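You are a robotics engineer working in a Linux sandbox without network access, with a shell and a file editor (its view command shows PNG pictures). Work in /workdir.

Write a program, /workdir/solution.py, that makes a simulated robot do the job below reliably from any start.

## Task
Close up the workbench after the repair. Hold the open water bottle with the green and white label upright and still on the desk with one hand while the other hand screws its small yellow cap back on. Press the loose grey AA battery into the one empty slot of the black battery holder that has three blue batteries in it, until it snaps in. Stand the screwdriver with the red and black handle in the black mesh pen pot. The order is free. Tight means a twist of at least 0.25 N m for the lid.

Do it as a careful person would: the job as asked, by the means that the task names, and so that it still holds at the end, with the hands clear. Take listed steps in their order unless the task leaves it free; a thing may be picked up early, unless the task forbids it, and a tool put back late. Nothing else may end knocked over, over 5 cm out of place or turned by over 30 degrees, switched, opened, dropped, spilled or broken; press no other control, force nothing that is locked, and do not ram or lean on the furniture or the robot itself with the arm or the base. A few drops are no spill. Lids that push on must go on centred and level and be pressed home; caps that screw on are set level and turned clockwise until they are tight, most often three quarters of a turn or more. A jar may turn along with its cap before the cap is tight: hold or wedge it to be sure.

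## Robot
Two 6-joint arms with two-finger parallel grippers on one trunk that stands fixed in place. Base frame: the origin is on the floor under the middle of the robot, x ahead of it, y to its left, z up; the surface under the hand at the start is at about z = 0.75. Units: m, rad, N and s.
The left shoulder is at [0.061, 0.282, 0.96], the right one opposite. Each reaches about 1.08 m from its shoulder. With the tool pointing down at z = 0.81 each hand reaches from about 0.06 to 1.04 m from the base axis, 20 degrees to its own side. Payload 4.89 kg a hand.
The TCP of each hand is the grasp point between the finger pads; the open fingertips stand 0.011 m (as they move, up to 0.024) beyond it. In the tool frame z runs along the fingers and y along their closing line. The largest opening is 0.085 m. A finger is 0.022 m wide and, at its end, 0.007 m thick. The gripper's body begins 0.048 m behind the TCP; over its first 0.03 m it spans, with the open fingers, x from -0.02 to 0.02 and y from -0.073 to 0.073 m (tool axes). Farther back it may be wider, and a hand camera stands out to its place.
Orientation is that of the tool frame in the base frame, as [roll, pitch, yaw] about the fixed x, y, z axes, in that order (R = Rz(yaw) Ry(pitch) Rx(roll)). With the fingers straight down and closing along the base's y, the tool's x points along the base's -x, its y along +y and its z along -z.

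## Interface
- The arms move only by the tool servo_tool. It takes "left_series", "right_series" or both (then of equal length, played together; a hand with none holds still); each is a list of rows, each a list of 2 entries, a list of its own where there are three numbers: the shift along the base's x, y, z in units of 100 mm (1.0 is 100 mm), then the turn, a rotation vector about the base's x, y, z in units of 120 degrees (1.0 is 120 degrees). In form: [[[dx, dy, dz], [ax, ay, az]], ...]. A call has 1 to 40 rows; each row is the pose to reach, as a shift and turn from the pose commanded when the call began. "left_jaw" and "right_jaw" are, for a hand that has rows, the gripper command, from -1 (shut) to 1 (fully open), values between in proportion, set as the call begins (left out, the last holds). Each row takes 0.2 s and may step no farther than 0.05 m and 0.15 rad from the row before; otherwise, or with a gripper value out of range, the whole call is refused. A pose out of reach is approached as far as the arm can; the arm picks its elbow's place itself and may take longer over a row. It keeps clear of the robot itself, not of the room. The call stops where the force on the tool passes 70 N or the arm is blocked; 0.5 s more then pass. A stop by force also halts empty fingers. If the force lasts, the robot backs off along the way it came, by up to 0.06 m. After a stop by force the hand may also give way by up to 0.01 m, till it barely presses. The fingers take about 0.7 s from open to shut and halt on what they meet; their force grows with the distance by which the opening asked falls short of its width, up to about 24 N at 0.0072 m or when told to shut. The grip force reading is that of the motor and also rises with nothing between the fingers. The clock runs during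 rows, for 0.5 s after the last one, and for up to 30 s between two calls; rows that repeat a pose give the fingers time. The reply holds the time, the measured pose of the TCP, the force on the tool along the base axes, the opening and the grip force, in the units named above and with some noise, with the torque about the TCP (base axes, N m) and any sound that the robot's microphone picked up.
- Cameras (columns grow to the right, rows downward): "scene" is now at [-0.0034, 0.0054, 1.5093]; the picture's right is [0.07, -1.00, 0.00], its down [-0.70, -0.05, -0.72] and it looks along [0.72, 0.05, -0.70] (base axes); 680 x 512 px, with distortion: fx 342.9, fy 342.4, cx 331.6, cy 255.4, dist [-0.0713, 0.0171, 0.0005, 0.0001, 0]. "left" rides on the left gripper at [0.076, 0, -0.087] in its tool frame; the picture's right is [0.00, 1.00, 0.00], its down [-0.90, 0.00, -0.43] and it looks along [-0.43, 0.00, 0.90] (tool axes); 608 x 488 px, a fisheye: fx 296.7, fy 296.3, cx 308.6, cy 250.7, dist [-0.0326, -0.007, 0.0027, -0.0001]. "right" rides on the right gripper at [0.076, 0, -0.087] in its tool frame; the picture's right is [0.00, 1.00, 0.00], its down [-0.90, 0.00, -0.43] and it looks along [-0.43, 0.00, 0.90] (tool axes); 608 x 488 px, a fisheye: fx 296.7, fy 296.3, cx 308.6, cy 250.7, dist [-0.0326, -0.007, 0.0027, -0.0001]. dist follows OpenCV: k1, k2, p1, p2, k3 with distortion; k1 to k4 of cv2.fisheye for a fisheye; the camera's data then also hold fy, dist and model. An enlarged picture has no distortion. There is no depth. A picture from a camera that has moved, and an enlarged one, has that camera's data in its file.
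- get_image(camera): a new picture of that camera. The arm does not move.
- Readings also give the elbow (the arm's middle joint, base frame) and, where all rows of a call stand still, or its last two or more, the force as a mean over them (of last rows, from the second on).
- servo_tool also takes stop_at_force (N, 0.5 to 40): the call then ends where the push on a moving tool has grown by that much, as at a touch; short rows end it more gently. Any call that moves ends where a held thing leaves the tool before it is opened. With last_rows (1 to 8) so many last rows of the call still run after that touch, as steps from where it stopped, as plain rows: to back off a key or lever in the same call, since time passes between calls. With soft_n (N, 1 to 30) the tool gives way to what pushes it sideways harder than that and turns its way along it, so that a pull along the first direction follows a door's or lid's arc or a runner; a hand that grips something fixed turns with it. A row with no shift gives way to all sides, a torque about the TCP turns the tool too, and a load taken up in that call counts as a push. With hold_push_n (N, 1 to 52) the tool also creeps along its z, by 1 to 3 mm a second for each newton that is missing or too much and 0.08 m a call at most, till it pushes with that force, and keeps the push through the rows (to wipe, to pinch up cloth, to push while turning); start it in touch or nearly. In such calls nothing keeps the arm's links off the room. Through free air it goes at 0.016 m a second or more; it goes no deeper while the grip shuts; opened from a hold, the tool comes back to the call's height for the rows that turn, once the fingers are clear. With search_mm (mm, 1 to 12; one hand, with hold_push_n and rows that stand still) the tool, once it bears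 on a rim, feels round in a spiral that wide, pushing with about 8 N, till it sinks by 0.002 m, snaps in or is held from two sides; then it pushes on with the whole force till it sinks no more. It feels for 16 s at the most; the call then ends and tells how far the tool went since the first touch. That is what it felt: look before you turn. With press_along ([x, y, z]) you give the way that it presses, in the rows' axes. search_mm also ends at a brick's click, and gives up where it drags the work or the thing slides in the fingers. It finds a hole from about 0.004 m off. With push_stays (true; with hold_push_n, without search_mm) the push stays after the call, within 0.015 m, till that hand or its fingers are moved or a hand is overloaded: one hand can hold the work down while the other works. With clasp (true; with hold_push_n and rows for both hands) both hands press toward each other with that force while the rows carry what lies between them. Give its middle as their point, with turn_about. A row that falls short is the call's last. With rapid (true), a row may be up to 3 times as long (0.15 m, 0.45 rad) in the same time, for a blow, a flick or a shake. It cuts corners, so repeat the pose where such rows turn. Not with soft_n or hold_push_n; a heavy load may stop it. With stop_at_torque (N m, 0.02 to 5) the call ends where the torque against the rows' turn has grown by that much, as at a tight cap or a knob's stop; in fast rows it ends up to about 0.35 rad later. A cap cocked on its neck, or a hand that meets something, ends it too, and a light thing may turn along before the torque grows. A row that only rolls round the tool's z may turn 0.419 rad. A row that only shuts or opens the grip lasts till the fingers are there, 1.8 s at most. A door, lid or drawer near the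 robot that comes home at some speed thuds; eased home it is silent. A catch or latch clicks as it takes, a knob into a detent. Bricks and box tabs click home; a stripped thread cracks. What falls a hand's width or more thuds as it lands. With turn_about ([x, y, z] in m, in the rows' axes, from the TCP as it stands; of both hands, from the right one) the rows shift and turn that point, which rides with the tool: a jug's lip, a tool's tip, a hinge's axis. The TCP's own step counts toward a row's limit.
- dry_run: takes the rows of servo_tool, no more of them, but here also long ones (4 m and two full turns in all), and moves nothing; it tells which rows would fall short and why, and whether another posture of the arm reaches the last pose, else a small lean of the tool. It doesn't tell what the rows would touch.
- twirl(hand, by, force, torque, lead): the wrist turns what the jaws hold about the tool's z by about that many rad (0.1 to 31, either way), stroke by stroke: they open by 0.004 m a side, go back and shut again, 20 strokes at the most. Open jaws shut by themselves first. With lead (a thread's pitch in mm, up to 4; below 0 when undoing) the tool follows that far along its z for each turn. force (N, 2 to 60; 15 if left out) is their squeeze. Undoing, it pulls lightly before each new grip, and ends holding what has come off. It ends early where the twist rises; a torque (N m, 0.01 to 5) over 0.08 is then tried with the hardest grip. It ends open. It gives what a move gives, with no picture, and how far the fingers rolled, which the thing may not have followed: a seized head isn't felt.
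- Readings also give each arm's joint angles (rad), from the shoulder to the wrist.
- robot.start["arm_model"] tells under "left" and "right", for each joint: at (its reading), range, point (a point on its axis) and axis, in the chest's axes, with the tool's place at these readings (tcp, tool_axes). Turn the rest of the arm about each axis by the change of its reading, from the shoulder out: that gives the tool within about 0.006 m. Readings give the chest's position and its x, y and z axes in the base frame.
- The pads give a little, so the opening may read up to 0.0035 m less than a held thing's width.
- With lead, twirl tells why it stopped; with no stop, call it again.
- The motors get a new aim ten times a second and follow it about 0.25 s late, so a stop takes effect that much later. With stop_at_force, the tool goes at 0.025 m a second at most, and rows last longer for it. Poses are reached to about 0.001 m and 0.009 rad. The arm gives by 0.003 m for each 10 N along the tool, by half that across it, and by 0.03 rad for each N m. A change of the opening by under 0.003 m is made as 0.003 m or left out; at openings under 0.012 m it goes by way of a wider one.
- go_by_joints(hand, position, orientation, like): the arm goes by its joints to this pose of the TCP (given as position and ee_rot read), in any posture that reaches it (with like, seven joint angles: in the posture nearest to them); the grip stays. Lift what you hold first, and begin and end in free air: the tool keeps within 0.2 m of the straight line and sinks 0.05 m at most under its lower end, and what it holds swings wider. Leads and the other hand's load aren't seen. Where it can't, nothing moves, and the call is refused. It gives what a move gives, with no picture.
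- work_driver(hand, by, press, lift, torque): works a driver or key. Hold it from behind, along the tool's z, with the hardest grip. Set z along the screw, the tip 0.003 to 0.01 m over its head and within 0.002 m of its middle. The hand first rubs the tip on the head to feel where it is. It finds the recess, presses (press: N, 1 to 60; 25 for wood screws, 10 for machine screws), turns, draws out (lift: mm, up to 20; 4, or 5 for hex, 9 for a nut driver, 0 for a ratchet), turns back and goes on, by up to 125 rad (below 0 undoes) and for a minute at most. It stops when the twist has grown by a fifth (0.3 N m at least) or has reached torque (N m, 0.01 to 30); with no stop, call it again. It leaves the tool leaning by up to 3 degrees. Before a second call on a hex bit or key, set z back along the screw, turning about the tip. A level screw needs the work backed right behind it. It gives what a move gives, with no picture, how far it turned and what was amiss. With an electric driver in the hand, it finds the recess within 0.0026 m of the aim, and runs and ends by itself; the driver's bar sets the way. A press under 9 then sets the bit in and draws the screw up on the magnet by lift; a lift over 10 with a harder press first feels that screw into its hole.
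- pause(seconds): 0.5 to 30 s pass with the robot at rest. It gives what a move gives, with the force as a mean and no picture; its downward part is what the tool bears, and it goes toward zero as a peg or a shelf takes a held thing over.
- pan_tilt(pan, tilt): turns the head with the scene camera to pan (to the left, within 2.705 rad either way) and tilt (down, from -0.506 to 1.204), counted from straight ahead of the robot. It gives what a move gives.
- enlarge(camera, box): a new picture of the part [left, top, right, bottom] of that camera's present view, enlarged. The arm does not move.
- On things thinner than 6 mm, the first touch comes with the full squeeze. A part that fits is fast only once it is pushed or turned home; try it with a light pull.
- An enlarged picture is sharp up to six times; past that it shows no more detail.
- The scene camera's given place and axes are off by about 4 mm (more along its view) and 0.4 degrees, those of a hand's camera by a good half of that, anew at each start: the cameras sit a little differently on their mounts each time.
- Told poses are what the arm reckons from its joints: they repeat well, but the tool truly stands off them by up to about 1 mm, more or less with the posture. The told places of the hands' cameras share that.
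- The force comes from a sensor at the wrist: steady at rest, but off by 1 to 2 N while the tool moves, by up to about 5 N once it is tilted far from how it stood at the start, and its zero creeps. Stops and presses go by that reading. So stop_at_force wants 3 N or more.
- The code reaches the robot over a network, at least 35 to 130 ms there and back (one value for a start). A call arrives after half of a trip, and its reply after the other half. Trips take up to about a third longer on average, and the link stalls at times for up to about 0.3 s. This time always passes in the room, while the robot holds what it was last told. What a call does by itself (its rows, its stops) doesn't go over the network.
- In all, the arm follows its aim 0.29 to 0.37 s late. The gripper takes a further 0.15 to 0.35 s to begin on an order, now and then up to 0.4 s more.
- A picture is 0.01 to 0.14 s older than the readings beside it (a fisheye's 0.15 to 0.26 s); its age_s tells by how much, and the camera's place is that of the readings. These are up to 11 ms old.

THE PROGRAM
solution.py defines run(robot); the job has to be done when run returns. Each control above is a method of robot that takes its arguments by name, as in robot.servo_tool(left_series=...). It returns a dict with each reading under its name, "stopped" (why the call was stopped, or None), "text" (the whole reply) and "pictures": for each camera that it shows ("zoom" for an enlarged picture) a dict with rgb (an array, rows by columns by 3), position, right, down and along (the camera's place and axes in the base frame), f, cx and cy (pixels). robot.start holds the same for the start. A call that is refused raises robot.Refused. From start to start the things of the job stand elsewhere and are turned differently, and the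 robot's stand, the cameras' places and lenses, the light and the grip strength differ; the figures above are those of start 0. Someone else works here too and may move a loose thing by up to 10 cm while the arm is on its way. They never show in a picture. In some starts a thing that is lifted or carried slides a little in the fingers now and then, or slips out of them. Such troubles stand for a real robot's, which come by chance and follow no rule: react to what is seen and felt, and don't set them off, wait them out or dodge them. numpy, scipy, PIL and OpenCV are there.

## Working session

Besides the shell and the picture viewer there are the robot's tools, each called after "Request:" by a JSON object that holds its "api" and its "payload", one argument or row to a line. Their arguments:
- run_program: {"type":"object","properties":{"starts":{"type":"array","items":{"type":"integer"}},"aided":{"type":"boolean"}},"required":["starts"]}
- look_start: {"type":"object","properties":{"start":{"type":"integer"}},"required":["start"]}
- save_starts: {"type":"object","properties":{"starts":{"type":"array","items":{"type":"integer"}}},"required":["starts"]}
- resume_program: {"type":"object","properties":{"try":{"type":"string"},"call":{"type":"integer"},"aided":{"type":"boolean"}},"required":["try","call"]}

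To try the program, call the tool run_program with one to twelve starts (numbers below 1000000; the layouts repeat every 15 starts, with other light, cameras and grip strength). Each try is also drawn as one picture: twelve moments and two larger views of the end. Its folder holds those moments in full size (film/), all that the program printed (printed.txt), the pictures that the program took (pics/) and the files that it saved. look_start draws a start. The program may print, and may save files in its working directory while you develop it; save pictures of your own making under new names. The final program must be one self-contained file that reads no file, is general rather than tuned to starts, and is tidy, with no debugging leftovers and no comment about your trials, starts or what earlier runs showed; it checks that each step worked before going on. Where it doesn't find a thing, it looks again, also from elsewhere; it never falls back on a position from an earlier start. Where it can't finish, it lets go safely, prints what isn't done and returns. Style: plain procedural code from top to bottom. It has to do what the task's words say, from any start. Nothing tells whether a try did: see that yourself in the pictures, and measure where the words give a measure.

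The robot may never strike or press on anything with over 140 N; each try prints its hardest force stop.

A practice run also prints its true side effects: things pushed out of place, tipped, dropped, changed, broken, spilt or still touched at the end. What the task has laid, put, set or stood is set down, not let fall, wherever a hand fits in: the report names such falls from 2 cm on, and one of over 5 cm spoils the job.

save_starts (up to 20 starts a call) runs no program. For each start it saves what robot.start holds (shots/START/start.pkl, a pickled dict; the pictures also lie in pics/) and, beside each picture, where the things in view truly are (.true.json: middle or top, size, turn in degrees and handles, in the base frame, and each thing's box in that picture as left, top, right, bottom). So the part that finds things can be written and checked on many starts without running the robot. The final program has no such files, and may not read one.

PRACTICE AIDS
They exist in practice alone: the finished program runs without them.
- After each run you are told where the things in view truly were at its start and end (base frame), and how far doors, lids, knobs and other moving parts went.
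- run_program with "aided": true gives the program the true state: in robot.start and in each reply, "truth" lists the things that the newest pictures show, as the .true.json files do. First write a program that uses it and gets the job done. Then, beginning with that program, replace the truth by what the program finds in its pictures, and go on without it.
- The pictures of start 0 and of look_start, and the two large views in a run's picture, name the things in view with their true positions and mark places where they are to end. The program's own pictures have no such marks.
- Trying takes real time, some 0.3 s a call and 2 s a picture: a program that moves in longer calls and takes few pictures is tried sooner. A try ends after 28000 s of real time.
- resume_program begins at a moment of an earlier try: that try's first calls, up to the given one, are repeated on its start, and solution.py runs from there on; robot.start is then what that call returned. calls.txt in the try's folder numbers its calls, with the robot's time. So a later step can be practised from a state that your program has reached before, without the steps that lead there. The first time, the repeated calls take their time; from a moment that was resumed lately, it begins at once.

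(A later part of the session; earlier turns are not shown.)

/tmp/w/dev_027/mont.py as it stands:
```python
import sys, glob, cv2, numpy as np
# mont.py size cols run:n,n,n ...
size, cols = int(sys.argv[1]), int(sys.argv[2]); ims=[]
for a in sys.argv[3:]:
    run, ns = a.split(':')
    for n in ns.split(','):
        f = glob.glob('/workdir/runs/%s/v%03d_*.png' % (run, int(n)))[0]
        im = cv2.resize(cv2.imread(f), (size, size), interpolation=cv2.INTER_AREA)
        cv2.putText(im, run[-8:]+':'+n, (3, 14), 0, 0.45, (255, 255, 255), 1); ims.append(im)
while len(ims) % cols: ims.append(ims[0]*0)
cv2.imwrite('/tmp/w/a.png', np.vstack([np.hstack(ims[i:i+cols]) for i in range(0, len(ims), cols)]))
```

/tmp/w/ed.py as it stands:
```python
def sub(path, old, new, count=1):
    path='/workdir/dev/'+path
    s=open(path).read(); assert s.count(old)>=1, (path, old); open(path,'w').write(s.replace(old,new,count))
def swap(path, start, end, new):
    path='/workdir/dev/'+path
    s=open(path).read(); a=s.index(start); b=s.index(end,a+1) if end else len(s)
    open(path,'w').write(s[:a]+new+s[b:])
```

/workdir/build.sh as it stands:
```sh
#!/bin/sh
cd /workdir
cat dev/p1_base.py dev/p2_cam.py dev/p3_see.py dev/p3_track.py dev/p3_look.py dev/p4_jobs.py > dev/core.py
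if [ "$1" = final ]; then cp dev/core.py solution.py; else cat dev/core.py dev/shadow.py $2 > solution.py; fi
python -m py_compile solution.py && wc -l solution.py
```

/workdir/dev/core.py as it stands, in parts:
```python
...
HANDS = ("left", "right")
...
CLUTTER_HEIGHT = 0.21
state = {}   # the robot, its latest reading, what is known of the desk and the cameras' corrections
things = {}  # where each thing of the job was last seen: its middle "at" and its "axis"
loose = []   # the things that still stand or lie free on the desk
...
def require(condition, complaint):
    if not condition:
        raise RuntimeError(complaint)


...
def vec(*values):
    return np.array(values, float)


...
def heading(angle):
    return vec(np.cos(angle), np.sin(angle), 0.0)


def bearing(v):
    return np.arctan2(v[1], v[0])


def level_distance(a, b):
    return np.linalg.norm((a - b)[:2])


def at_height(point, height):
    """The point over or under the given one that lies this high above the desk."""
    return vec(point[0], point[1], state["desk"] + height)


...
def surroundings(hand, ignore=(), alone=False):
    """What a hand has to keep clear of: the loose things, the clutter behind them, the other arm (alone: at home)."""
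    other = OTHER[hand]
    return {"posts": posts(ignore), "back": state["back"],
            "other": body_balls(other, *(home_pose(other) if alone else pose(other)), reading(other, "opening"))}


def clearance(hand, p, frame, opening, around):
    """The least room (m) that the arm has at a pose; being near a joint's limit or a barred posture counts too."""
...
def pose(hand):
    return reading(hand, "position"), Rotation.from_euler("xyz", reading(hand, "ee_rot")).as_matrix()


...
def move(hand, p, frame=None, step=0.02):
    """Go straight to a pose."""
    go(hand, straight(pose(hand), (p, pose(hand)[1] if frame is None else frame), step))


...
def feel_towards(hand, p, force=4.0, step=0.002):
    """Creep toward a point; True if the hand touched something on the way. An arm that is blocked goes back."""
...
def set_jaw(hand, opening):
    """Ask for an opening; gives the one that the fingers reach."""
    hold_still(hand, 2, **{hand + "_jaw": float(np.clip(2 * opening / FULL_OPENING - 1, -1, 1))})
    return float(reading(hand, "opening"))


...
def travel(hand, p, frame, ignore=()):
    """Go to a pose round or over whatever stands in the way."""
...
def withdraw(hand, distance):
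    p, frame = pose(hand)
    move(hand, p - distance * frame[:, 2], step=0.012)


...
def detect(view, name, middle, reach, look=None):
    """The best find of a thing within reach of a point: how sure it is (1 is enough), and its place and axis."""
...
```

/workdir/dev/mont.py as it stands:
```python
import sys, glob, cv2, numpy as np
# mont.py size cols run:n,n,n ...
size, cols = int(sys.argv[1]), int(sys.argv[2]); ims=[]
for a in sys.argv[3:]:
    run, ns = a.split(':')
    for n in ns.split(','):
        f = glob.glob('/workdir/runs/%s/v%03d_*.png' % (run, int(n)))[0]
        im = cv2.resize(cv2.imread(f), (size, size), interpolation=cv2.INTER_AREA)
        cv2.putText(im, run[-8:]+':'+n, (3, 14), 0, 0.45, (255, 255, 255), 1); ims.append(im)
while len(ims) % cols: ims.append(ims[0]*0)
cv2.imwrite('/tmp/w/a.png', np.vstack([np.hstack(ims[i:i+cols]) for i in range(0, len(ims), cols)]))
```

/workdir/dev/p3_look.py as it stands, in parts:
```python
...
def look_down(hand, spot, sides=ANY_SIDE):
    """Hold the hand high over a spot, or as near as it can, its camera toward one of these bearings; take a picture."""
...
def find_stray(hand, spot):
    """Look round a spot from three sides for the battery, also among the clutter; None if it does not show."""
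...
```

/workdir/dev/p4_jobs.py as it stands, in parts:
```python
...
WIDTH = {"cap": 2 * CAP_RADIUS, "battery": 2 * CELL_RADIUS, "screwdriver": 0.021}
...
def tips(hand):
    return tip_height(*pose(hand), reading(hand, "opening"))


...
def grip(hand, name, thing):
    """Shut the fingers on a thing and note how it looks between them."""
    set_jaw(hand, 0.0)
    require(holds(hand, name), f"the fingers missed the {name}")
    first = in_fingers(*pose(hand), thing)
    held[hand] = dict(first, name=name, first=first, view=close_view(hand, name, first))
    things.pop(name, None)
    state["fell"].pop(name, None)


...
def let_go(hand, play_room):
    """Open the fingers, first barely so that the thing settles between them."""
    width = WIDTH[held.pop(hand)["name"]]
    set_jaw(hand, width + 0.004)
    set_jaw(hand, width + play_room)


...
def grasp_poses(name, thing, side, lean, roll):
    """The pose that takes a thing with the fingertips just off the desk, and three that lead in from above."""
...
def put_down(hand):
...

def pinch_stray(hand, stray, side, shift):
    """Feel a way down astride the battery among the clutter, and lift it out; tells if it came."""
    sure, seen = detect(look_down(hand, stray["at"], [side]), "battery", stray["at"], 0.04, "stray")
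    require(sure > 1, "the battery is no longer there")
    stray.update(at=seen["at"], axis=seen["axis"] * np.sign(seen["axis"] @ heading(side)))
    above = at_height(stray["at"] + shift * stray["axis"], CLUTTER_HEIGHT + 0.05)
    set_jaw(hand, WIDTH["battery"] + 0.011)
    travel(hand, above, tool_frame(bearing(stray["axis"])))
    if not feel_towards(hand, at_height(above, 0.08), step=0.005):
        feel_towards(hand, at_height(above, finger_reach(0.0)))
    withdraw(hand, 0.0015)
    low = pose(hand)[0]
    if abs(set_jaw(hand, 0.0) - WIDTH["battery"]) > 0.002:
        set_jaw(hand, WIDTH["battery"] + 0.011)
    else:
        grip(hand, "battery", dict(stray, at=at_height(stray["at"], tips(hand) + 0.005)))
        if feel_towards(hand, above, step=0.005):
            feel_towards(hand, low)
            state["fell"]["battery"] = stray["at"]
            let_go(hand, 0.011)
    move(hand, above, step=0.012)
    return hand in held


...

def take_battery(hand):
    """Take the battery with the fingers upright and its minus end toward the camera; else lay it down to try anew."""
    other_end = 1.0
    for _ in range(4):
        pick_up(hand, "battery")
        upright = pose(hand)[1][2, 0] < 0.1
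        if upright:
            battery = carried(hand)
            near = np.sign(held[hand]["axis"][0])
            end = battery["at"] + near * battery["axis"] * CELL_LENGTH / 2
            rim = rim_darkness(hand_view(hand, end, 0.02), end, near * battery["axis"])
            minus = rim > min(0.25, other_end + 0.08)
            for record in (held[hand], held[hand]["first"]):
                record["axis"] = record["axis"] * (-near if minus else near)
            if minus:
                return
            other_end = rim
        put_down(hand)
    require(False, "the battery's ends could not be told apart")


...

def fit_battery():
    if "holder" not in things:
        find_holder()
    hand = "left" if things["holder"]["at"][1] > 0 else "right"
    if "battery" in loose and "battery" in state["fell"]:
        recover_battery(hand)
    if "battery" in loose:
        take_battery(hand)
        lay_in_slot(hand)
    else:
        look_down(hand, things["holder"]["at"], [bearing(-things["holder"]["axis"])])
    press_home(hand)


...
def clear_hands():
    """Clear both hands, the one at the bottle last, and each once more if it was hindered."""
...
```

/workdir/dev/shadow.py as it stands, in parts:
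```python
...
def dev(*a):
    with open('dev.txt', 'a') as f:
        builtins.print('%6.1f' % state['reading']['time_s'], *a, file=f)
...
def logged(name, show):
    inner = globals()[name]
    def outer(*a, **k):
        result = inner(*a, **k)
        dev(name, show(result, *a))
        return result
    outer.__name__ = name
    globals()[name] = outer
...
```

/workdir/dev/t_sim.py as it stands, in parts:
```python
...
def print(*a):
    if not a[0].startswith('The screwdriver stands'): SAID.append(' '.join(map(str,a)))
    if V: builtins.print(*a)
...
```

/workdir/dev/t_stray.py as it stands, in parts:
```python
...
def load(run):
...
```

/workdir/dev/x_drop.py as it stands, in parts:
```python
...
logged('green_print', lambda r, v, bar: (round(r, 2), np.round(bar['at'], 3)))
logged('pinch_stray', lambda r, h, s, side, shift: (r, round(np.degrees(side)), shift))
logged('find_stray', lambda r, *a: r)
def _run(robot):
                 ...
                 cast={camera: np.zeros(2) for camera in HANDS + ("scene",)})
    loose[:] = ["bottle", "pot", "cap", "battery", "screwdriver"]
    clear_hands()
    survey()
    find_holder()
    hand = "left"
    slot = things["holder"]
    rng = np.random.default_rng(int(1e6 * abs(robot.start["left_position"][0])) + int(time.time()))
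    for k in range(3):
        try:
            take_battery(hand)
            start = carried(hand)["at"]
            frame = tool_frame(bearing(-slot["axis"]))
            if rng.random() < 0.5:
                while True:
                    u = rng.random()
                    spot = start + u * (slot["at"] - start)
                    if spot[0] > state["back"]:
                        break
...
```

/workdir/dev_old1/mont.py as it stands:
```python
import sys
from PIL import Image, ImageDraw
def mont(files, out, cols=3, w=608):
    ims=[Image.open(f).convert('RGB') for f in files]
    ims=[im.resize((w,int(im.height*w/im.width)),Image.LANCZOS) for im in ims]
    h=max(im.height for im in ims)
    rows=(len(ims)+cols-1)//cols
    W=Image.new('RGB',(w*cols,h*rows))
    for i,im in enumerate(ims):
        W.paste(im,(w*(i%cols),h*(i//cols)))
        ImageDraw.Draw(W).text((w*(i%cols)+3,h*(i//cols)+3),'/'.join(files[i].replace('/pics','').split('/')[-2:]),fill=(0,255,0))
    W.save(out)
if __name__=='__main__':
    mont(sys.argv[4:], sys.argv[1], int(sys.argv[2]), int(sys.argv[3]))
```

Request:
{"api": "run_program", "payload": {
  "starts": [23,24,25,26,27,28],
  "aided": true
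}}

```text
start 23: the program ran to its end; ended at 887 s after 321 calls; force stops 0; side effects: spare servo was pushed out of place; stray cell was dropped, not set down; picture: runs/036_start23/film.png
truly, at the start (base frame, m): water bottle middle [0.476, -0.056, 0.856], turned 179.0 degrees; spare holder's second slot middle [0.772, 0.322, 0.76], turned 122.0 degrees; cross-head screwdriver middle [0.277, -0.225, 0.759], turned 120.0 degrees; pen pot middle [0.285, -0.492, 0.799], turned -74.0 degrees; target box middle [0.633, -0.17, 0.851], turned -90.0 degrees; hot glue stick middle [0.618, 0.261, 0.763], turned -16.0 degrees; hot glue stick middle [0.621, 0.273, 0.763], turned -16.0 degrees; adapter cord middle [0.505, 0.184, 0.752]; glue gun middle [0.675, 0.095, 0.771], turned -78.0 degrees; hot glue stick middle [0.624, 0.285, 0.763], turned -16.0 degrees; opened glue stick pack middle [0.625, 0.299, 0.76], turned -106.0 degrees; AA battery middle [0.42, 0.18, 0.757], turned -90.0 degrees; jumper wire middle [0.596, 0.339, 0.762]; 9 volt adapter middle [0.572, -0.005, 0.776], turned -90.0 degrees; jumper wire middle [0.565, 0.441, 0.83]; servo lead middle [0.75, 0.271, 0.768]
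truly, at the end (base frame, m): water bottle middle [0.476, -0.056, 0.856], turned 179.0 degrees; spare holder's second slot middle [0.772, 0.323, 0.76], turned 121.0 degrees; cross-head screwdriver middle [0.277, -0.225, 0.759], turned 120.0 degrees; pen pot middle [0.285, -0.492, 0.799], turned -74.0 degrees; near flywheel middle [0.576, 0.524, 0.9], turned to -0.0 degrees (shut 0.0, open 360.0); launcher turret middle [0.628, 0.633, 0.974], turned to 0.0 degrees (shut 0.0, open 30.0); jumper wire middle [0.557, 0.457, 0.833]; jumper wire middle [0.565, 0.441, 0.83]; far flywheel middle [0.681, 0.524, 0.902], turned to -0.0 degrees (shut 0.0, open 360.0); jumper wire middle [0.579, 0.498, 0.81]; jumper wire middle [0.542, 0.45, 0.776]; jumper wire middle [0.534, 0.451, 0.763]; usb plug middle [0.553, 0.441, 0.767], turned -90.0 degrees; jumper wire middle [0.536, 0.481, 0.758]; test button middle [0.566, -0.385, 0.771], slid to -0.0 (shut 0.0, open 0.002); rechargeable AA battery middle [0.56, -0.48, 0.761], turned 0.0 degrees
truly, parts that move: near flywheel turns from 0 (shut) to 360 (open) degrees: -0 at the start, -0 to -0 on the way, -0 at the end; launcher turret turns from 0 (shut) to 30 (open) degrees: 0 at the start, 0 to 0 on the way, 0 at the end; far flywheel turns from 0 (shut) to 360 (open) degrees: -0 at the start, -0 to -0 on the way, -0 at the end; test button slides from 0 (shut) to 2 (open) mm: -0 at the start, -0 to -0 on the way, -0 at the end; tape measure hook slides from 0 (shut) to 58 (open) mm: -0 at the start, -0 to -0 on the way, -0 at the end; tape measure lock slides from 0 (shut) to 8 (open) mm: 0 at the start, 0 to 0 on the way, 0 at the end; tester needle turns from 0 (shut) to 84 (open) degrees: 0 at the start, 0 to 0 on the way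, 0 at the end
171 DROP 0 [0.764 0.333 1.004] view 18
233 RESULT [0.41 0.21 0.76]
301 DROP 1 [0.736 0.319 1.101] view 28
511 trouble the battery could not be got out of the clutter
511 RESULT not fetched
663 The battery was not found.
882 trouble the battery could not be got out of the clutter

start 24: the program ran to its end; ended at 848 s after 312 calls; force stops 0; side effects: none; picture: runs/036_start24/film.png
truly, at the start (base frame, m): water bottle middle [0.268, 0.252, 0.856], turned -155.0 degrees; spare holder's second slot middle [0.722, 0.322, 0.76], turned 122.0 degrees; cross-head screwdriver middle [0.289, -0.17, 0.759], turned 48.0 degrees; pen pot middle [0.34, -0.497, 0.799], turned 169.0 degrees; jumper wire middle [0.515, 0.441, 0.83]; near flywheel middle [0.526, 0.524, 0.9], turned to -0.0 degrees (shut 0.0, open 360.0); jumper wire middle [0.507, 0.457, 0.833]; hot glue stick middle [0.568, 0.261, 0.763], turned -16.0 degrees; far flywheel middle [0.631, 0.524, 0.902], turned to -0.0 degrees (shut 0.0, open 360.0); target box middle [0.583, -0.17, 0.851], turned -90.0 degrees; hot glue stick middle [0.571, 0.273, 0.763], turned -16.0 degrees; hot glue stick middle [0.574, 0.285, 0.763], turned -16.0 degrees; jumper wire middle [0.546, 0.339, 0.762]; opened glue stick pack middle [0.575, 0.299, 0.76], turned -106.0 degrees; adapter cord middle [0.455, 0.184, 0.752]; jumper wire middle [0.502, 0.358, 0.755]
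truly, at the end (base frame, m): water bottle middle [0.268, 0.252, 0.856], turned -155.0 degrees; spare holder's second slot middle [0.722, 0.322, 0.76], turned 122.0 degrees; cross-head screwdriver middle [0.289, -0.17, 0.759], turned 48.0 degrees; pen pot middle [0.34, -0.497, 0.799], turned 169.0 degrees; near flywheel middle [0.526, 0.523, 0.9], turned to -0.0 degrees (shut 0.0, open 360.0); launcher turret middle [0.577, 0.633, 0.974], turned to 0.9 degrees (shut 0.0, open 30.0); far flywheel middle [0.631, 0.525, 0.902], turned to -0.0 degrees (shut 0.0, open 360.0); jumper wire middle [0.507, 0.456, 0.833]; jumper wire middle [0.515, 0.44, 0.83]; jumper wire middle [0.529, 0.498, 0.81]; jumper wire middle [0.492, 0.45, 0.776]; usb plug middle [0.503, 0.441, 0.767], turned -90.0 degrees; jumper wire middle [0.484, 0.451, 0.763]; test button middle [0.516, -0.385, 0.771], slid to -0.0 (shut 0.0, open 0.002); jumper wire middle [0.486, 0.481, 0.758]; rechargeable AA battery middle [0.51, -0.48, 0.761], turned 0.0 degrees
truly, parts that move: near flywheel turns from 0 (shut) to 360 (open) degrees: -0 at the start, -0 to -0 on the way, -0 at the end; far flywheel turns from 0 (shut) to 360 (open) degrees: -0 at the start, -0 to -0 on the way, -0 at the end; launcher turret turns from 0 (shut) to 30 (open) degrees: 0 at the start, 0 to 0.9 on the way, 0.9 at the end; test button slides from 0 (shut) to 2 (open) mm: -0 at the start, -0 to -0 on the way, -0 at the end; tester needle turns from 0 (shut) to 84 (open) degrees: 0 at the start, 0 to 0 on the way, 0 at the end; tape measure lock slides from 0 (shut) to 8 (open) mm: 0 at the start, 0 to 0 on the way, 0 at the end; tape measure hook slides from 0 (shut) to 58 (open) mm: -0 at the start, -0 to -0 on the way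, -0 at the end
248 DROP 0 [0.704 0.35  0.828] view 33
458 trouble the battery could not be got out of the clutter
458 RESULT not fetched
622 The battery was not found.
842 trouble the battery could not be got out of the clutter

start 25: the program ran to its end; ended at 704 s after 348 calls; force stops 0; side effects: none; picture: runs/036_start25/film.png
truly, at the start (base frame, m): water bottle middle [0.456, 0.016, 0.856], turned -28.0 degrees; spare holder's second slot middle [0.822, 0.322, 0.76], turned 122.0 degrees; cross-head screwdriver middle [0.497, -0.344, 0.759], turned -119.0 degrees; pen pot middle [0.504, -0.142, 0.799], turned 4.0 degrees; near flywheel middle [0.626, 0.524, 0.9], turned to -0.0 degrees (shut 0.0, open 360.0); jumper wire middle [0.615, 0.441, 0.83]; far flywheel middle [0.731, 0.524, 0.902], turned to -0.0 degrees (shut 0.0, open 360.0); jumper wire middle [0.607, 0.457, 0.833]; sensor lead middle [0.682, 0.414, 0.78]; sensor lead middle [0.684, 0.414, 0.78]; sensor lead middle [0.686, 0.414, 0.78]; jumper wire middle [0.646, 0.339, 0.762]; sensor lead middle [0.679, 0.414, 0.779]; launcher turret middle [0.678, 0.633, 0.974], turned to 0.0 degrees (shut 0.0, open 30.0); hot glue stick middle [0.674, 0.285, 0.763], turned -16.0 degrees; jumper wire middle [0.629, 0.498, 0.81]
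truly, at the end (base frame, m): water bottle middle [0.456, 0.016, 0.856], turned -28.0 degrees; spare holder's second slot middle [0.821, 0.323, 0.76], turned 122.0 degrees; cross-head screwdriver middle [0.497, -0.344, 0.759], turned -119.0 degrees; pen pot middle [0.504, -0.142, 0.799], turned 4.0 degrees; near flywheel middle [0.626, 0.524, 0.9], turned to -0.0 degrees (shut 0.0, open 360.0); launcher turret middle [0.678, 0.633, 0.974], turned to 0.0 degrees (shut 0.0, open 30.0); jumper wire middle [0.607, 0.457, 0.833]; jumper wire middle [0.615, 0.441, 0.83]; far flywheel middle [0.731, 0.524, 0.902], turned to -0.0 degrees (shut 0.0, open 360.0); jumper wire middle [0.629, 0.498, 0.81]; jumper wire middle [0.592, 0.45, 0.776]; jumper wire middle [0.584, 0.451, 0.763]; usb plug middle [0.603, 0.441, 0.767], turned -90.0 degrees; jumper wire middle [0.586, 0.481, 0.758]; jumper wire middle [0.579, 0.565, 0.766]; barrel plug middle [0.582, 0.39, 0.758], turned -178.0 degrees
truly, parts that move: near flywheel turns from 0 (shut) to 360 (open) degrees: -0 at the start, -0 to -0 on the way, -0 at the end; far flywheel turns from 0 (shut) to 360 (open) degrees: -0 at the start, -0 to -0 on the way, -0 at the end; launcher turret turns from 0 (shut) to 30 (open) degrees: 0 at the start, 0 to 0 on the way, 0 at the end; test button slides from 0 (shut) to 2 (open) mm: -0 at the start, -0 to -0 on the way, -0 at the end; tester needle turns from 0 (shut) to 84 (open) degrees: 0 at the start, 0 to 0 on the way, 0 at the end; tape measure hook slides from 0 (shut) to 58 (open) mm: -0 at the start, -0 to -0 on the way, -0 at the end; tape measure lock slides from 0 (shut) to 8 (open) mm: 0 at the start, 0 to 0 on the way, 0 at the end
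172 DROP 0 [0.629 0.252 1.071] view 23
233 RESULT [0.45 0.21 0.76]
335 trouble the left hand was stopped: stopped in row 10 (left hand): the held thing left the tool; the commanded pose is now the measured one
348 DROP 1 [0.454 0.212 0.987] view 44
352 RESULT not fetched
486 trouble the left hand was stopped: stopped in row 6 (left hand): the held thing left the tool; the commanded pose is now the measured one
500 DROP 2 [0.452 0.21  0.901] view 69
504 RESULT not fetched
690 The battery snapped in and lies level with the others.

start 26: the program ran to its end; ended at 426 s after 175 calls; force stops 0; side effects: none; picture: runs/036_start26/film.png
truly, at the start (base frame, m): water bottle middle [0.441, -0.094, 0.856], turned 85.0 degrees; cross-head screwdriver middle [0.433, -0.322, 0.759], turned -45.0 degrees; pen pot middle [0.59, -0.309, 0.799], turned -33.0 degrees; AA battery middle [0.57, 0.23, 0.757], turned -90.0 degrees
truly, at the end (base frame, m): water bottle middle [0.441, -0.094, 0.856], turned 85.0 degrees; cross-head screwdriver middle [0.433, -0.322, 0.759], turned -45.0 degrees; pen pot middle [0.59, -0.309, 0.799], turned -33.0 degrees; near flywheel middle [0.726, 0.574, 0.9], turned to -0.3 degrees (shut 0.0, open 360.0); jumper wire middle [0.707, 0.506, 0.833]; jumper wire middle [0.715, 0.49, 0.83]; launcher turret middle [0.777, 0.683, 0.974], turned to 0.6 degrees (shut 0.0, open 30.0)
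truly, parts that move: near flywheel turns from 0 (shut) to 360 (open) degrees: -0 at the start, -0.3 to -0 on the way, -0.3 at the end; launcher turret turns from 0 (shut) to 30 (open) degrees: 0 at the start, 0 to 0.6 on the way, 0.6 at the end; test button slides from 0 (shut) to 2 (open) mm: -0 at the start, -0 to -0 on the way, -0 at the end; tester needle turns from 0 (shut) to 84 (open) degrees: 0 at the start, 0 to 0 on the way, 0 at the end; far flywheel turns from 0 (shut) to 360 (open) degrees: -0 at the start, -0.3 to -0 on the way, -0.3 at the end
172 DROP 0 [0.87  0.387 0.998] view 18
189 RESULT not fetched
240 trouble the battery is no longer there
254 DROP 1 [0.87  0.387 0.998] view 35
270 RESULT [ 0.44 -0.1   0.76]
279 trouble the battery is no longer there
295 DROP 2 [0.87  0.387 0.998] view 47
344 trouble the battery is no longer there
344 RESULT not fetched
411 trouble the battery is no longer there

start 27: the program ran to its end; ended at 706 s after 290 calls; force stops 0; side effects: stray cell was dropped, not set down; picture: runs/036_start27/film.png
truly, at the start (base frame, m): water bottle middle [0.615, -0.047, 0.856], turned -159.0 degrees; spare holder's second slot middle [0.922, 0.372, 0.76], turned 122.0 degrees; cross-head screwdriver middle [0.425, -0.315, 0.759], turned -76.0 degrees; pen pot middle [0.612, -0.175, 0.799], turned -97.0 degrees; AA battery middle [0.57, 0.23, 0.757], turned -90.0 degrees; adapter cord middle [0.655, 0.234, 0.752]; target box middle [0.783, -0.12, 0.851], turned -90.0 degrees; lid middle [0.51, -0.01, 0.756], turned -90.0 degrees; jumper wire middle [0.715, 0.491, 0.83]; hot glue stick middle [0.768, 0.311, 0.763], turned -16.0 degrees; jumper wire middle [0.707, 0.507, 0.833]; hot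 glue stick middle [0.771, 0.323, 0.763], turned -16.0 degrees; test button middle [0.716, -0.335, 0.771], slid to -0.0 (shut 0.0, open 0.002); hot glue stick middle [0.774, 0.335, 0.763], turned -16.0 degrees; jumper wire middle [0.746, 0.389, 0.762]; opened glue stick pack middle [0.775, 0.349, 0.76], turned -106.0 degrees
truly, at the end (base frame, m): water bottle middle [0.615, -0.047, 0.856], turned -159.0 degrees; spare holder's second slot middle [0.921, 0.372, 0.76], turned 122.0 degrees; cross-head screwdriver middle [0.425, -0.315, 0.759], turned -76.0 degrees; pen pot middle [0.612, -0.175, 0.799], turned -97.0 degrees; near flywheel middle [0.726, 0.574, 0.9], turned to -0.0 degrees (shut 0.0, open 360.0); jumper wire middle [0.707, 0.507, 0.833]; jumper wire middle [0.715, 0.491, 0.83]; launcher turret middle [0.778, 0.683, 0.974], turned to 0.0 degrees (shut 0.0, open 30.0)
truly, parts that move: test button slides from 0 (shut) to 2 (open) mm: -0 at the start, -0 to -0 on the way, -0 at the end; near flywheel turns from 0 (shut) to 360 (open) degrees: -0 at the start, -0 to -0 on the way, -0 at the end; launcher turret turns from 0 (shut) to 30 (open) degrees: 0 at the start, 0 to 0 on the way, 0 at the end; tester needle turns from 0 (shut) to 84 (open) degrees: 0 at the start, 0 to 0 on the way, 0 at the end; far flywheel turns from 0 (shut) to 360 (open) degrees: -0 at the start, -0 to -0 on the way, -0 at the end; tape measure hook slides from 0 (shut) to 58 (open) mm: -0 at the start, -0 to -0 on the way, -0 at the end
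182 DROP 0 [0.848 0.378 1.106] view 18
248 RESULT [0.55 0.28 0.76]
361 DROP 1 [0.702 0.292 1.06 ] view 34
422 RESULT [0.55 0.28 0.76]
536 DROP 2 [0.834 0.356 1.094] view 50
601 RESULT [0.55 0.28 0.76]
692 The battery snapped in and lies level with the others.

start 28: the program ran to its end; ended at 753 s after 342 calls; force stops 0; side effects: stray cell was dropped, not set down; picture: runs/036_start28/film.png
truly, at the start (base frame, m): water bottle middle [0.395, 0.084, 0.856], turned -179.0 degrees; spare holder's second slot middle [0.722, 0.322, 0.76], turned 122.0 degrees; cross-head screwdriver middle [0.232, -0.238, 0.759], turned 61.0 degrees; pen pot middle [0.317, -0.442, 0.799], turned -137.0 degrees; jumper wire middle [0.515, 0.441, 0.83]; jumper wire middle [0.507, 0.457, 0.833]; hot glue stick middle [0.568, 0.261, 0.763], turned -16.0 degrees; hot glue stick middle [0.571, 0.273, 0.763], turned -16.0 degrees; hot glue stick middle [0.574, 0.285, 0.763], turned -16.0 degrees; near flywheel middle [0.526, 0.524, 0.9], turned to -0.0 degrees (shut 0.0, open 360.0); jumper wire middle [0.546, 0.339, 0.762]; opened glue stick pack middle [0.575, 0.299, 0.76], turned -106.0 degrees; adapter cord middle [0.455, 0.184, 0.752]; jumper wire middle [0.502, 0.358, 0.755]; far flywheel middle [0.631, 0.524, 0.902], turned to -0.0 degrees (shut 0.0, open 360.0); ultrasonic sensor middle [0.624, 0.355, 0.762], turned -170.0 degrees
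truly, at the end (base frame, m): water bottle middle [0.395, 0.084, 0.856], turned -179.0 degrees; spare holder's second slot middle [0.722, 0.322, 0.76], turned 119.0 degrees; cross-head screwdriver middle [0.232, -0.238, 0.759], turned 61.0 degrees; pen pot middle [0.317, -0.442, 0.799], turned -137.0 degrees; near flywheel middle [0.526, 0.524, 0.9], turned to -0.0 degrees (shut 0.0, open 360.0); launcher turret middle [0.578, 0.633, 0.974], turned to 0.0 degrees (shut 0.0, open 30.0); far flywheel middle [0.631, 0.524, 0.902], turned to -0.0 degrees (shut 0.0, open 360.0); jumper wire middle [0.507, 0.457, 0.833]; jumper wire middle [0.515, 0.441, 0.83]; jumper wire middle [0.529, 0.498, 0.81]; jumper wire middle [0.492, 0.45, 0.776]; usb plug middle [0.503, 0.441, 0.767], turned -90.0 degrees; jumper wire middle [0.484, 0.451, 0.763]; test button middle [0.516, -0.385, 0.771], slid to -0.0 (shut 0.0, open 0.002); jumper wire middle [0.486, 0.481, 0.758]; rechargeable AA battery middle [0.51, -0.48, 0.761], turned 0.0 degrees
truly, parts that move: near flywheel turns from 0 (shut) to 360 (open) degrees: -0 at the start, -0 to -0 on the way, -0 at the end; far flywheel turns from 0 (shut) to 360 (open) degrees: -0 at the start, -0 to -0 on the way, -0 at the end; launcher turret turns from 0 (shut) to 30 (open) degrees: 0 at the start, 0 to 0 on the way, 0 at the end; test button slides from 0 (shut) to 2 (open) mm: -0 at the start, -0 to -0 on the way, -0 at the end; tape measure hook slides from 0 (shut) to 58 (open) mm: -0 at the start, -0 to -0 on the way, -0 at the end; tape measure lock slides from 0 (shut) to 8 (open) mm: 0 at the start, 0 to 0 on the way, 0 at the end; tester needle turns from 0 (shut) to 84 (open) degrees: 0 at the start, 0 to 0 on the way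, 0 at the end
181 DROP 0 [0.67  0.295 1.095] view 23
244 RESULT [0.36 0.21 0.76]
318 DROP 1 [0.716 0.33  1.027] view 38
377 RESULT [0.36 0.21 0.76]
459 DROP 2 [0.706 0.347 0.865] view 53
514 trouble the desk was not felt where it should be
514 RESULT not fetched
526 While clearing the hands: the desk was not felt where it should be.
739 The battery snapped in and lies level with the others.
```

```bash
cd /workdir; cat > /tmp/w/st.sh <<'EOF'
grep -h "SAY\|pinch_stray\|green_print\|feel_towards\| stray " /workdir/runs/$1/dev.txt | awk -v a=$2 -v b=$3 '$1>=a && $1<=b' | sed 's/np.float64//g; s/array//g; s/np.True_/T/; s/np.False_/F/' | cut -c1-150
EOF
echo 23; sh /tmp/w/st.sh 036_start23 300 512 | grep -v "reach 0.005"; echo 24; sh /tmp/w/st.sh 036_start24 248 360| grep -v "reach 0.005"; echo 26; sh /tmp/w/st.sh 036_start26 172 345; echo 28; sh /tmp/w/st.sh 036_start28 459 560; python dev/mont.py 400 4 036_start23:28,29,30,35 036_start24:33,34,35,40 036_start26:18,20,37,48
```

```text
23
 301.3 SAY DROP 1 [0.736 0.319 1.101] view 28
 305.0 green_print ((0.77), ([0.736, 0.32 , 0.761]))
 311.7 find v30 l stray reach 0.040 sure 1.46 err [324.4 109.9] 26.4
 324.3 feel_towards (False, ([-0.4,  0. ,  0.5]), 'tip', (57.0), 'held', None)
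 329.1 feel_towards (True, ([ 0.3, -0.2, 19. ]), 'tip', (19.2), 'held', None)
 337.6 pinch_stray (False, -62, 0.0)
 346.0 find v31 l stray reach 0.040 sure 1.66 err [324.  110.7] 24.7
 358.4 feel_towards (False, ([0.2, 0.4, 0.5]), 'tip', (57.0), 'held', None)
 363.2 feel_towards (True, ([ 0.4,  0.2, 19. ]), 'tip', (19.2), 'held', None)
 372.0 pinch_stray (False, 118, 0.0)
 380.4 find v32 l stray reach 0.040 sure 1.54 err [323.6 110.5] 25.5
 392.8 feel_towards (False, ([ 0.7, -0.4, -0.3]), 'tip', (56.1), 'held', None)
 397.7 feel_towards (True, ([ 0. ,  0.3, 18.9]), 'tip', (19.2), 'held', None)
 406.7 pinch_stray (False, -62, 0.014)
 415.1 find v33 l stray reach 0.040 sure 1.75 err [324.6 111.1] 23.8
 427.4 feel_towards (False, ([-0.4,  0.4,  0. ]), 'tip', (56.5), 'held', None)
 432.4 feel_towards (True, ([ 0.2, -0.3, 19.7]), 'tip', (19.9), 'held', None)
 441.2 pinch_stray (False, 118, 0.014)
 449.8 find v34 l stray reach 0.040 sure 1.41 err [324.  111.3] 26.3
 462.1 feel_towards (False, ([ 0.2, -0.2, -0.2]), 'tip', (56.2), 'held', None)
 467.0 feel_towards (True, ([ 0.4,  0.1, 20. ]), 'tip', (20.3), 'held', None)
 475.8 pinch_stray (False, -62, -0.014)
 484.2 find v35 l stray reach 0.040 sure 1.62 err [324.  111.3] 23.8
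 496.6 feel_towards (False, ([-0.4,  0.2,  0.6]), 'tip', (57.1), 'held', None)
 501.6 feel_towards (True, ([-0.3,  0. , 19.2]), 'tip', (19.5), 'held', None)
 510.6 pinch_stray (False, 118, -0.014)
 510.6 SAY trouble the battery could not be got out of the clutter
 510.6 SAY RESULT not fetched
24
 248.2 SAY DROP 0 [0.704 0.35  0.828] view 33
 251.5 green_print ((0.9), ([0.647, 0.388, 0.761]))
 258.3 find v35 l stray reach 0.040 sure 1.76 err [291.3 346.9] 26.8
 271.2 feel_towards (False, ([0.6, 0. , 0. ]), 'tip', (56.4), 'held', None)
 275.4 feel_towards (True, ([ 0.4,  0.5, 26.1]), 'tip', (26.3), 'held', None)
 284.5 pinch_stray (False, -63, 0.0)
 293.1 find v36 l stray reach 0.040 sure 1.83 err [292.3 345.3] 27.7
 305.6 feel_towards (False, ([-0.2,  0.1,  0.1]), 'tip', (56.5), 'held', None)
 309.9 feel_towards (True, ([ 0.5,  0.7, 25.7]), 'tip', (25.9), 'held', None)
 319.1 pinch_stray (False, 117, 0.0)
 327.7 find v37 l stray reach 0.040 sure 1.86 err [291.7 347.5] 28.5
 340.4 feel_towards (False, ([-0.4,  0.5, -0.4]), 'tip', (56.0), 'held', None)
 344.7 feel_towards (True, ([ 0.2,  0.5, 24.3]), 'tip', (24.5), 'held', None)
 353.9 pinch_stray (False, -63, 0.014)
26
 176.0 find v18 l stray reach 0.005 sure 1.15 err [267.8 226.3] 20.0
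 176.0 green_print ((0.64), ([0.838, 0.456, 0.761]))
 176.0 find v18 l stray reach 0.005 sure 1.02 err [258.8 -95.9] -83.3
 176.0 green_print ((0.07), ([0.829, 0.134, 0.761]))
 176.0 find v18 l stray reach 0.005 sure 0.58 err [128.8 122.5] -14.2
 176.0 find v18 l stray reach 0.005 sure 0.54 err [516.   39.3] 62.5
 181.3 find v21 l stray reach 0.005 sure 1.22 err [267.  225.7] 22.5
 181.3 green_print ((0.64), ([0.837, 0.456, 0.761]))
 181.3 find v21 l stray reach 0.005 sure 0.93 err [251.6 -95.3] 82.5
 181.3 find v21 l stray reach 0.005 sure 0.75 err [291.8 -66.7] -7.5
 181.3 find v21 l stray reach 0.005 sure 0.81 err [531.8 -98.1] 35.0
 188.7 find v23 l stray reach 0.005 sure 1.26 err [265.8 228.5] 21.7
 188.7 green_print ((0.68), ([0.836, 0.458, 0.761]))
 188.7 find v23 l stray reach 0.005 sure 1.23 err [257.4 -93.7] -84.2
 188.7 green_print ((-0.54), ([0.827, 0.136, 0.761]))
 188.7 find v23 l stray reach 0.005 sure 0.75 err [ 98.6 419.3] 71.7
 188.7 find v23 l stray reach 0.005 sure 0.63 err [520.4  70.3] 12.5
 188.7 SAY RESULT not fetched
 240.0 SAY trouble the battery is no longer there
 253.5 SAY DROP 1 [0.87  0.387 0.998] view 35
 257.6 find v35 l stray reach 0.005 sure 1.14 err [267.8 225.3] 20.0
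 257.6 green_print ((0.65), ([0.838, 0.455, 0.761]))
 257.6 find v35 l stray reach 0.005 sure 1.04 err [258.6 -95.1] 95.0
 257.6 green_print ((-0.03), ([0.829, 0.135, 0.761]))
 257.6 find v35 l stray reach 0.005 sure 0.70 err [ 461.4 -110.7] 102.5
 257.6 find v35 l stray reach 0.005 sure 0.62 err [ 434.6 -109.5] 71.7
 262.8 find v38 l stray reach 0.005 sure 1.24 err [267.4 224.3] 23.3
 262.8 green_print ((0.63), ([0.837, 0.454, 0.761]))
 262.8 find v38 l stray reach 0.005 sure 1.17 err [248.2 -95.9] 82.5
 262.8 green_print ((0.03), ([0.818, 0.134, 0.761]))
 262.8 find v38 l stray reach 0.005 sure 0.61 err [286.2  -5.7] 12.5
 262.8 find v38 l stray reach 0.005 sure 0.58 err [286.6 -70.1] 167.5
 270.4 find v41 l stray reach 0.005 sure 1.31 err [257.  -94.3] 97.5
 270.4 green_print ((-0.34), ([0.827, 0.136, 0.761]))
 270.4 find v41 l stray reach 0.005 sure 1.26 err [266.2 228.1] 21.7
 270.4 green_print ((0.67), ([0.836, 0.458, 0.761]))
 270.4 find v41 l stray reach 0.005 sure 0.64 err [ 99.  418.3] 70.8
 270.4 find v41 l stray reach 0.005 sure 0.66 err [520.8  69.9] 12.5
 270.4 SAY RESULT [ 0.44 -0.1   0.76]
 278.9 SAY trouble the battery is no longer there
 294.9 SAY DROP 2 [0.87  0.387 0.998] view 47
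 299.0 find v47 l stray reach 0.005 sure 1.17 err [267.8 224.7] 20.8
 299.0 green_print ((0.65), ([0.838, 0.455, 0.761]))
 299.0 find v47 l stray reach 0.005 sure 1.01 err [258.2 -95.9] 96.7
 299.0 green_print ((-0.06), ([0.828, 0.134, 0.761]))
 299.0 find v47 l stray reach 0.005 sure 0.61 err [ 388.8 -109.5] 75.0
 299.0 find v47 l stray reach 0.005 sure 0.59 err [128.4 122.3] 165.8
 304.3 find v50 l stray reach 0.005 sure 1.56 err [248.  -95.9] 82.5
 304.3 green_print ((0.03), ([0.818, 0.134, 0.761]))
 304.3 find v50 l stray reach 0.005 sure 1.19 err [267.4 224.3] 23.3
 304.3 green_print ((0.63), ([0.837, 0.454, 0.761]))
 304.3 find v50 l stray reach 0.005 sure 0.54 err [286.8 -70.3] 167.5
 304.3 find v50 l stray reach 0.005 sure 0.67 err [261.  -97.9] 103.4
 311.7 find v53 l stray reach 0.005 sure 1.30 err [258.  -94.3] 95.9
 311.7 green_print ((-0.45), ([0.828, 0.136, 0.761]))
 311.7 find v53 l stray reach 0.005 sure 1.23 err [267.  225.7] 23.4
 311.7 green_print ((0.7), ([0.837, 0.456, 0.761]))
 316.2 find v56 l stray reach 0.040 sure 1.25 err [265.2 226.7] 25.9
 327.7 feel_towards (True, ([ 0.5,  0.3, 35.6]), 'tip', (92.0), 'held', None)
 335.6 pinch_stray (False, -67, 0.0)
 343.9 find v57 l stray reach 0.040 sure 0.87 err [270.  216.7] 20.8
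 343.9 SAY trouble the battery is no longer there
 343.9 SAY RESULT not fetched
28
 462.0 find v53 l stray reach 0.005 sure 1.41 err [363.4 127.3] 60.8
 462.0 green_print ((0.89), ([0.718, 0.334, 0.761]))
 468.1 find v55 l stray reach 0.040 sure 1.99 err [361.2 130.7] 66.7
 480.8 feel_towards (False, ([-0.1, -0.2,  0.1]), 'tip', (56.5), 'held', None)
 485.8 feel_towards (True, ([ 0.2, -0.1, 20. ]), 'tip', (20.3), 'held', None)
 500.1 feel_towards (False, ([-0.7,  0.4, -0.3]), 'tip', (235.7), 'held', (240.7))
 501.2 pinch_stray (True, -74, 0.0)
 513.7 feel_towards (True, ([-0.2, -0. , 28.2]), 'tip', (15.4), 'held', (20.4))
 513.7 SAY trouble the desk was not felt where it should be
 513.7 SAY RESULT not fetched
 526.2 feel_towards (True, ([ 0.6, -0.3, 27.4]), 'tip', (14.6), 'held', (19.6))
 526.2 SAY While clearing the hands: the desk was not felt where it should be.
 540.3 feel_towards (True, ([ 0.1, -0.5, 26.6]), 'tip', (13.8), 'held', (18.8))
```

View /tmp/w/a.png

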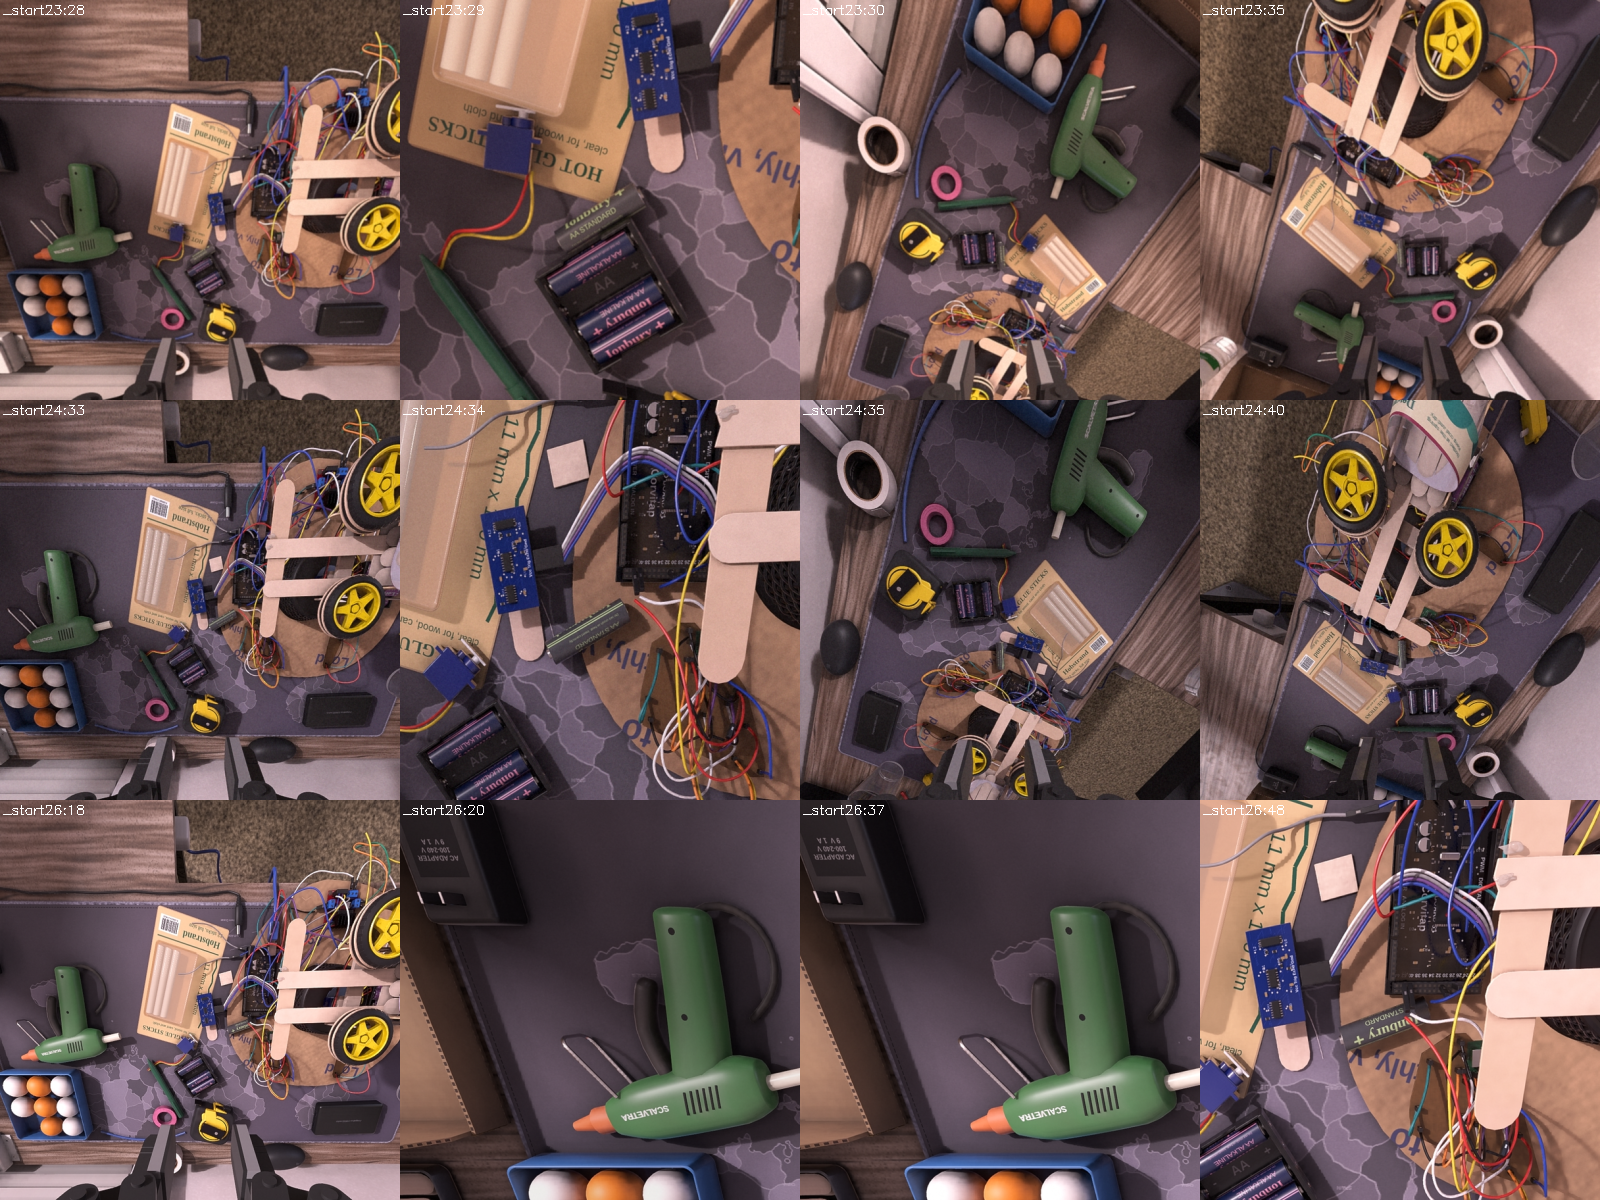

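```bash
cd /workdir; python - <<'EOF'
import sys; sys.path.insert(0,'/tmp/w')
from ed import *
sub('p3_look.py', '> 0.68:', '> 0.6:')
swap('p4_jobs.py', 'def pinch_stray(', 'def take_battery(', '''def pinch_stray(hand, stray, side, lean, shift):
    """Feel a way down astride the battery among the clutter, and lift it out; tells if it came."""
    sure, seen = detect(look_down(hand, stray["at"], side + vec(0, 0.3, -0.3)), "battery", stray["at"], 0.04, "stray")
    require(sure > 0.6, "the battery is no longer there")
    axis = seen["axis"] * np.sign(seen["axis"] @ heading(side))
    stray.update(at=seen["at"], axis=axis)
    p, frame = grasp_poses("battery", dict(stray, at=stray["at"] + shift * axis), bearing(axis), lean, 0.0)[0]
    above, around = p + frame[:, 2] * (CLUTTER_HEIGHT + 0.03) / frame[2, 2], dict(surroundings(hand), back=np.inf)
    if min(clearance(hand, place, frame, 0.03, around) for place in np.linspace(above, p, 5)) <= 0:
        return False
    set_jaw(hand, WIDTH["battery"] + 0.011)
    travel(hand, above, frame)
    if not feel_towards(hand, p - 0.05 * frame[:, 2], step=0.005):
        feel_towards(hand, p)
    withdraw(hand, 0.0015)
    low = pose(hand)[0]
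    if abs(set_jaw(hand, 0.0) - WIDTH["battery"]) > 0.002:
        set_jaw(hand, WIDTH["battery"] + 0.011)
    else:
        grip(hand, "battery", dict(stray, at=at_height(stray["at"], tips(hand) - 0.002)))
        if feel_towards(hand, above, step=0.005):  # caught on something
            feel_towards(hand, low)
            let_go(hand, 0.011)
    move(hand, above, step=0.012)
    return hand in held


def recover_battery(hand):
    """Find the battery round where it slipped out. From among the clutter, bring it back to open desk."""
    stray, slot = find_stray(hand, at_height(state["fell"]["battery"], 0.0)), things["holder"]
    if stray is None or stray["at"][0] < state["back"] - 0.015:
        return
    things.pop("battery", None)
    del state["fell"]["battery"]
    if level_distance(stray["at"], slot["at"]) < 0.008 and abs(stray["axis"] @ slot["axis"]) > 0.98:
        return loose.remove("battery")
    first, second = sorted(map(bearing, (stray["axis"], -stray["axis"])), key=lambda side: heading(side) @ slot["axis"])
    for shift in (0.0, 0.016, -0.016):
        for side, lean in ((first, 0), (second, 35), (first, 35)):
            if pinch_stray(hand, stray, side, lean, shift):
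                return put_down(hand)
    require(False, "the battery could not be got out of the clutter")


''')
sub('x_drop.py', "lambda r, h, s, side, shift: (r, round(np.degrees(side)), shift))", "lambda r, h, s, side, lean, shift: (r, round(np.degrees(side)), lean, shift))")
EOF
./build.sh dev dev/x_drop.py; awk 'length > 120' dev/core.py; grep -n "" runs/036_start24/calls.txt | awk '$2>235 && $2<256' | head -20;  grep -n "" runs/036_start26/calls.txt | awk '$2>160 && $2<180' | head
```

```text
1769 solution.py
103:103 238.6 s servo_tool
104:104 244.9 s servo_tool
105:105 246.6 s servo_tool
106:106 248.2 s servo_tool
107:107 251.5 s servo_tool
108:108 251.7 s enlarge
109:109 252.7 s enlarge
56:56 161.4 s servo_tool
57:57 162.9 s servo_tool
58:58 169.2 s servo_tool
59:59 170.5 s servo_tool
60:60 171.9 s servo_tool
61:61 176.0 s servo_tool
62:62 176.1 s enlarge
63:63 177.0 s enlarge
64:64 177.3 s enlarge
```

```bash
cd /workdir; python - <<'EOF'
import sys; sys.path.insert(0,'/tmp/w')
from ed import *
sub('p4_jobs.py', '''    state["fell"].pop(name, None)
''', '')
sub('p4_jobs.py', '''    del state["fell"]["battery"]
    if level''', '''    if level''')
sub('p4_jobs.py', '''    require(False, "the battery could not be got out''', '''    del state["fell"]["battery"]
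    require(False, "the battery could not be got out''')
sub('x_drop.py', '''    for k in range(3):
        try:''', '''    for k in range(3):
        state["fell"].clear()
        try:''')
sub('x_drop.py', '''    try:
        fit_battery()''', '''    if "battery" in things: state["fell"].clear()
    try:
        fit_battery()''')
EOF
cat > /tmp/w/mkres.py <<'EOF'
import sys, pickle, base64, numpy as np
run, fell = sys.argv[1], eval(sys.argv[2])
d = pickle.load(open('/workdir/runs/%s/log.pkl' % run, 'rb'))
things = {}
for e in d['log']:
    for f in e['finds']:
        if f['sure'] > 1 and f['name'] != 'battery' and f['name'] not in things: things[f['name']] = dict(at=f['at'], axis=f['axis'])
blob = base64.b64encode(pickle.dumps((d['state'], things))).decode()
open('/workdir/dev/x_res.py', 'w').write('''
import base64
logged('green_print', lambda r, v, bar: (round(r, 2), np.round(bar['at'], 3)))
logged('pinch_stray', lambda r, h, s, side, lean, shift: (r, round(np.degrees(side)), lean, shift))
def _run(robot):
    saved, found = pickle.loads(base64.b64decode(%r))
    state.update(robot=robot, reading=robot.start, steady=None, potted=False, reported=[], fell={"battery": vec(*%r)}, barred={hand: [] for hand in HANDS}, **saved)
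    things.update(found)
    loose[:] = ["bottle", "pot", "cap", "battery", "screwdriver"]
    try:
        fit_battery()
    except RuntimeError as trouble:
        print("trouble", trouble)
    clear_hands()
''' % (blob, fell))
EOF
python /tmp/w/mkres.py 036_start24 "(0.704,0.35,0.828)"; ./build.sh dev dev/x_res.py
```

```text
1722 solution.py
```

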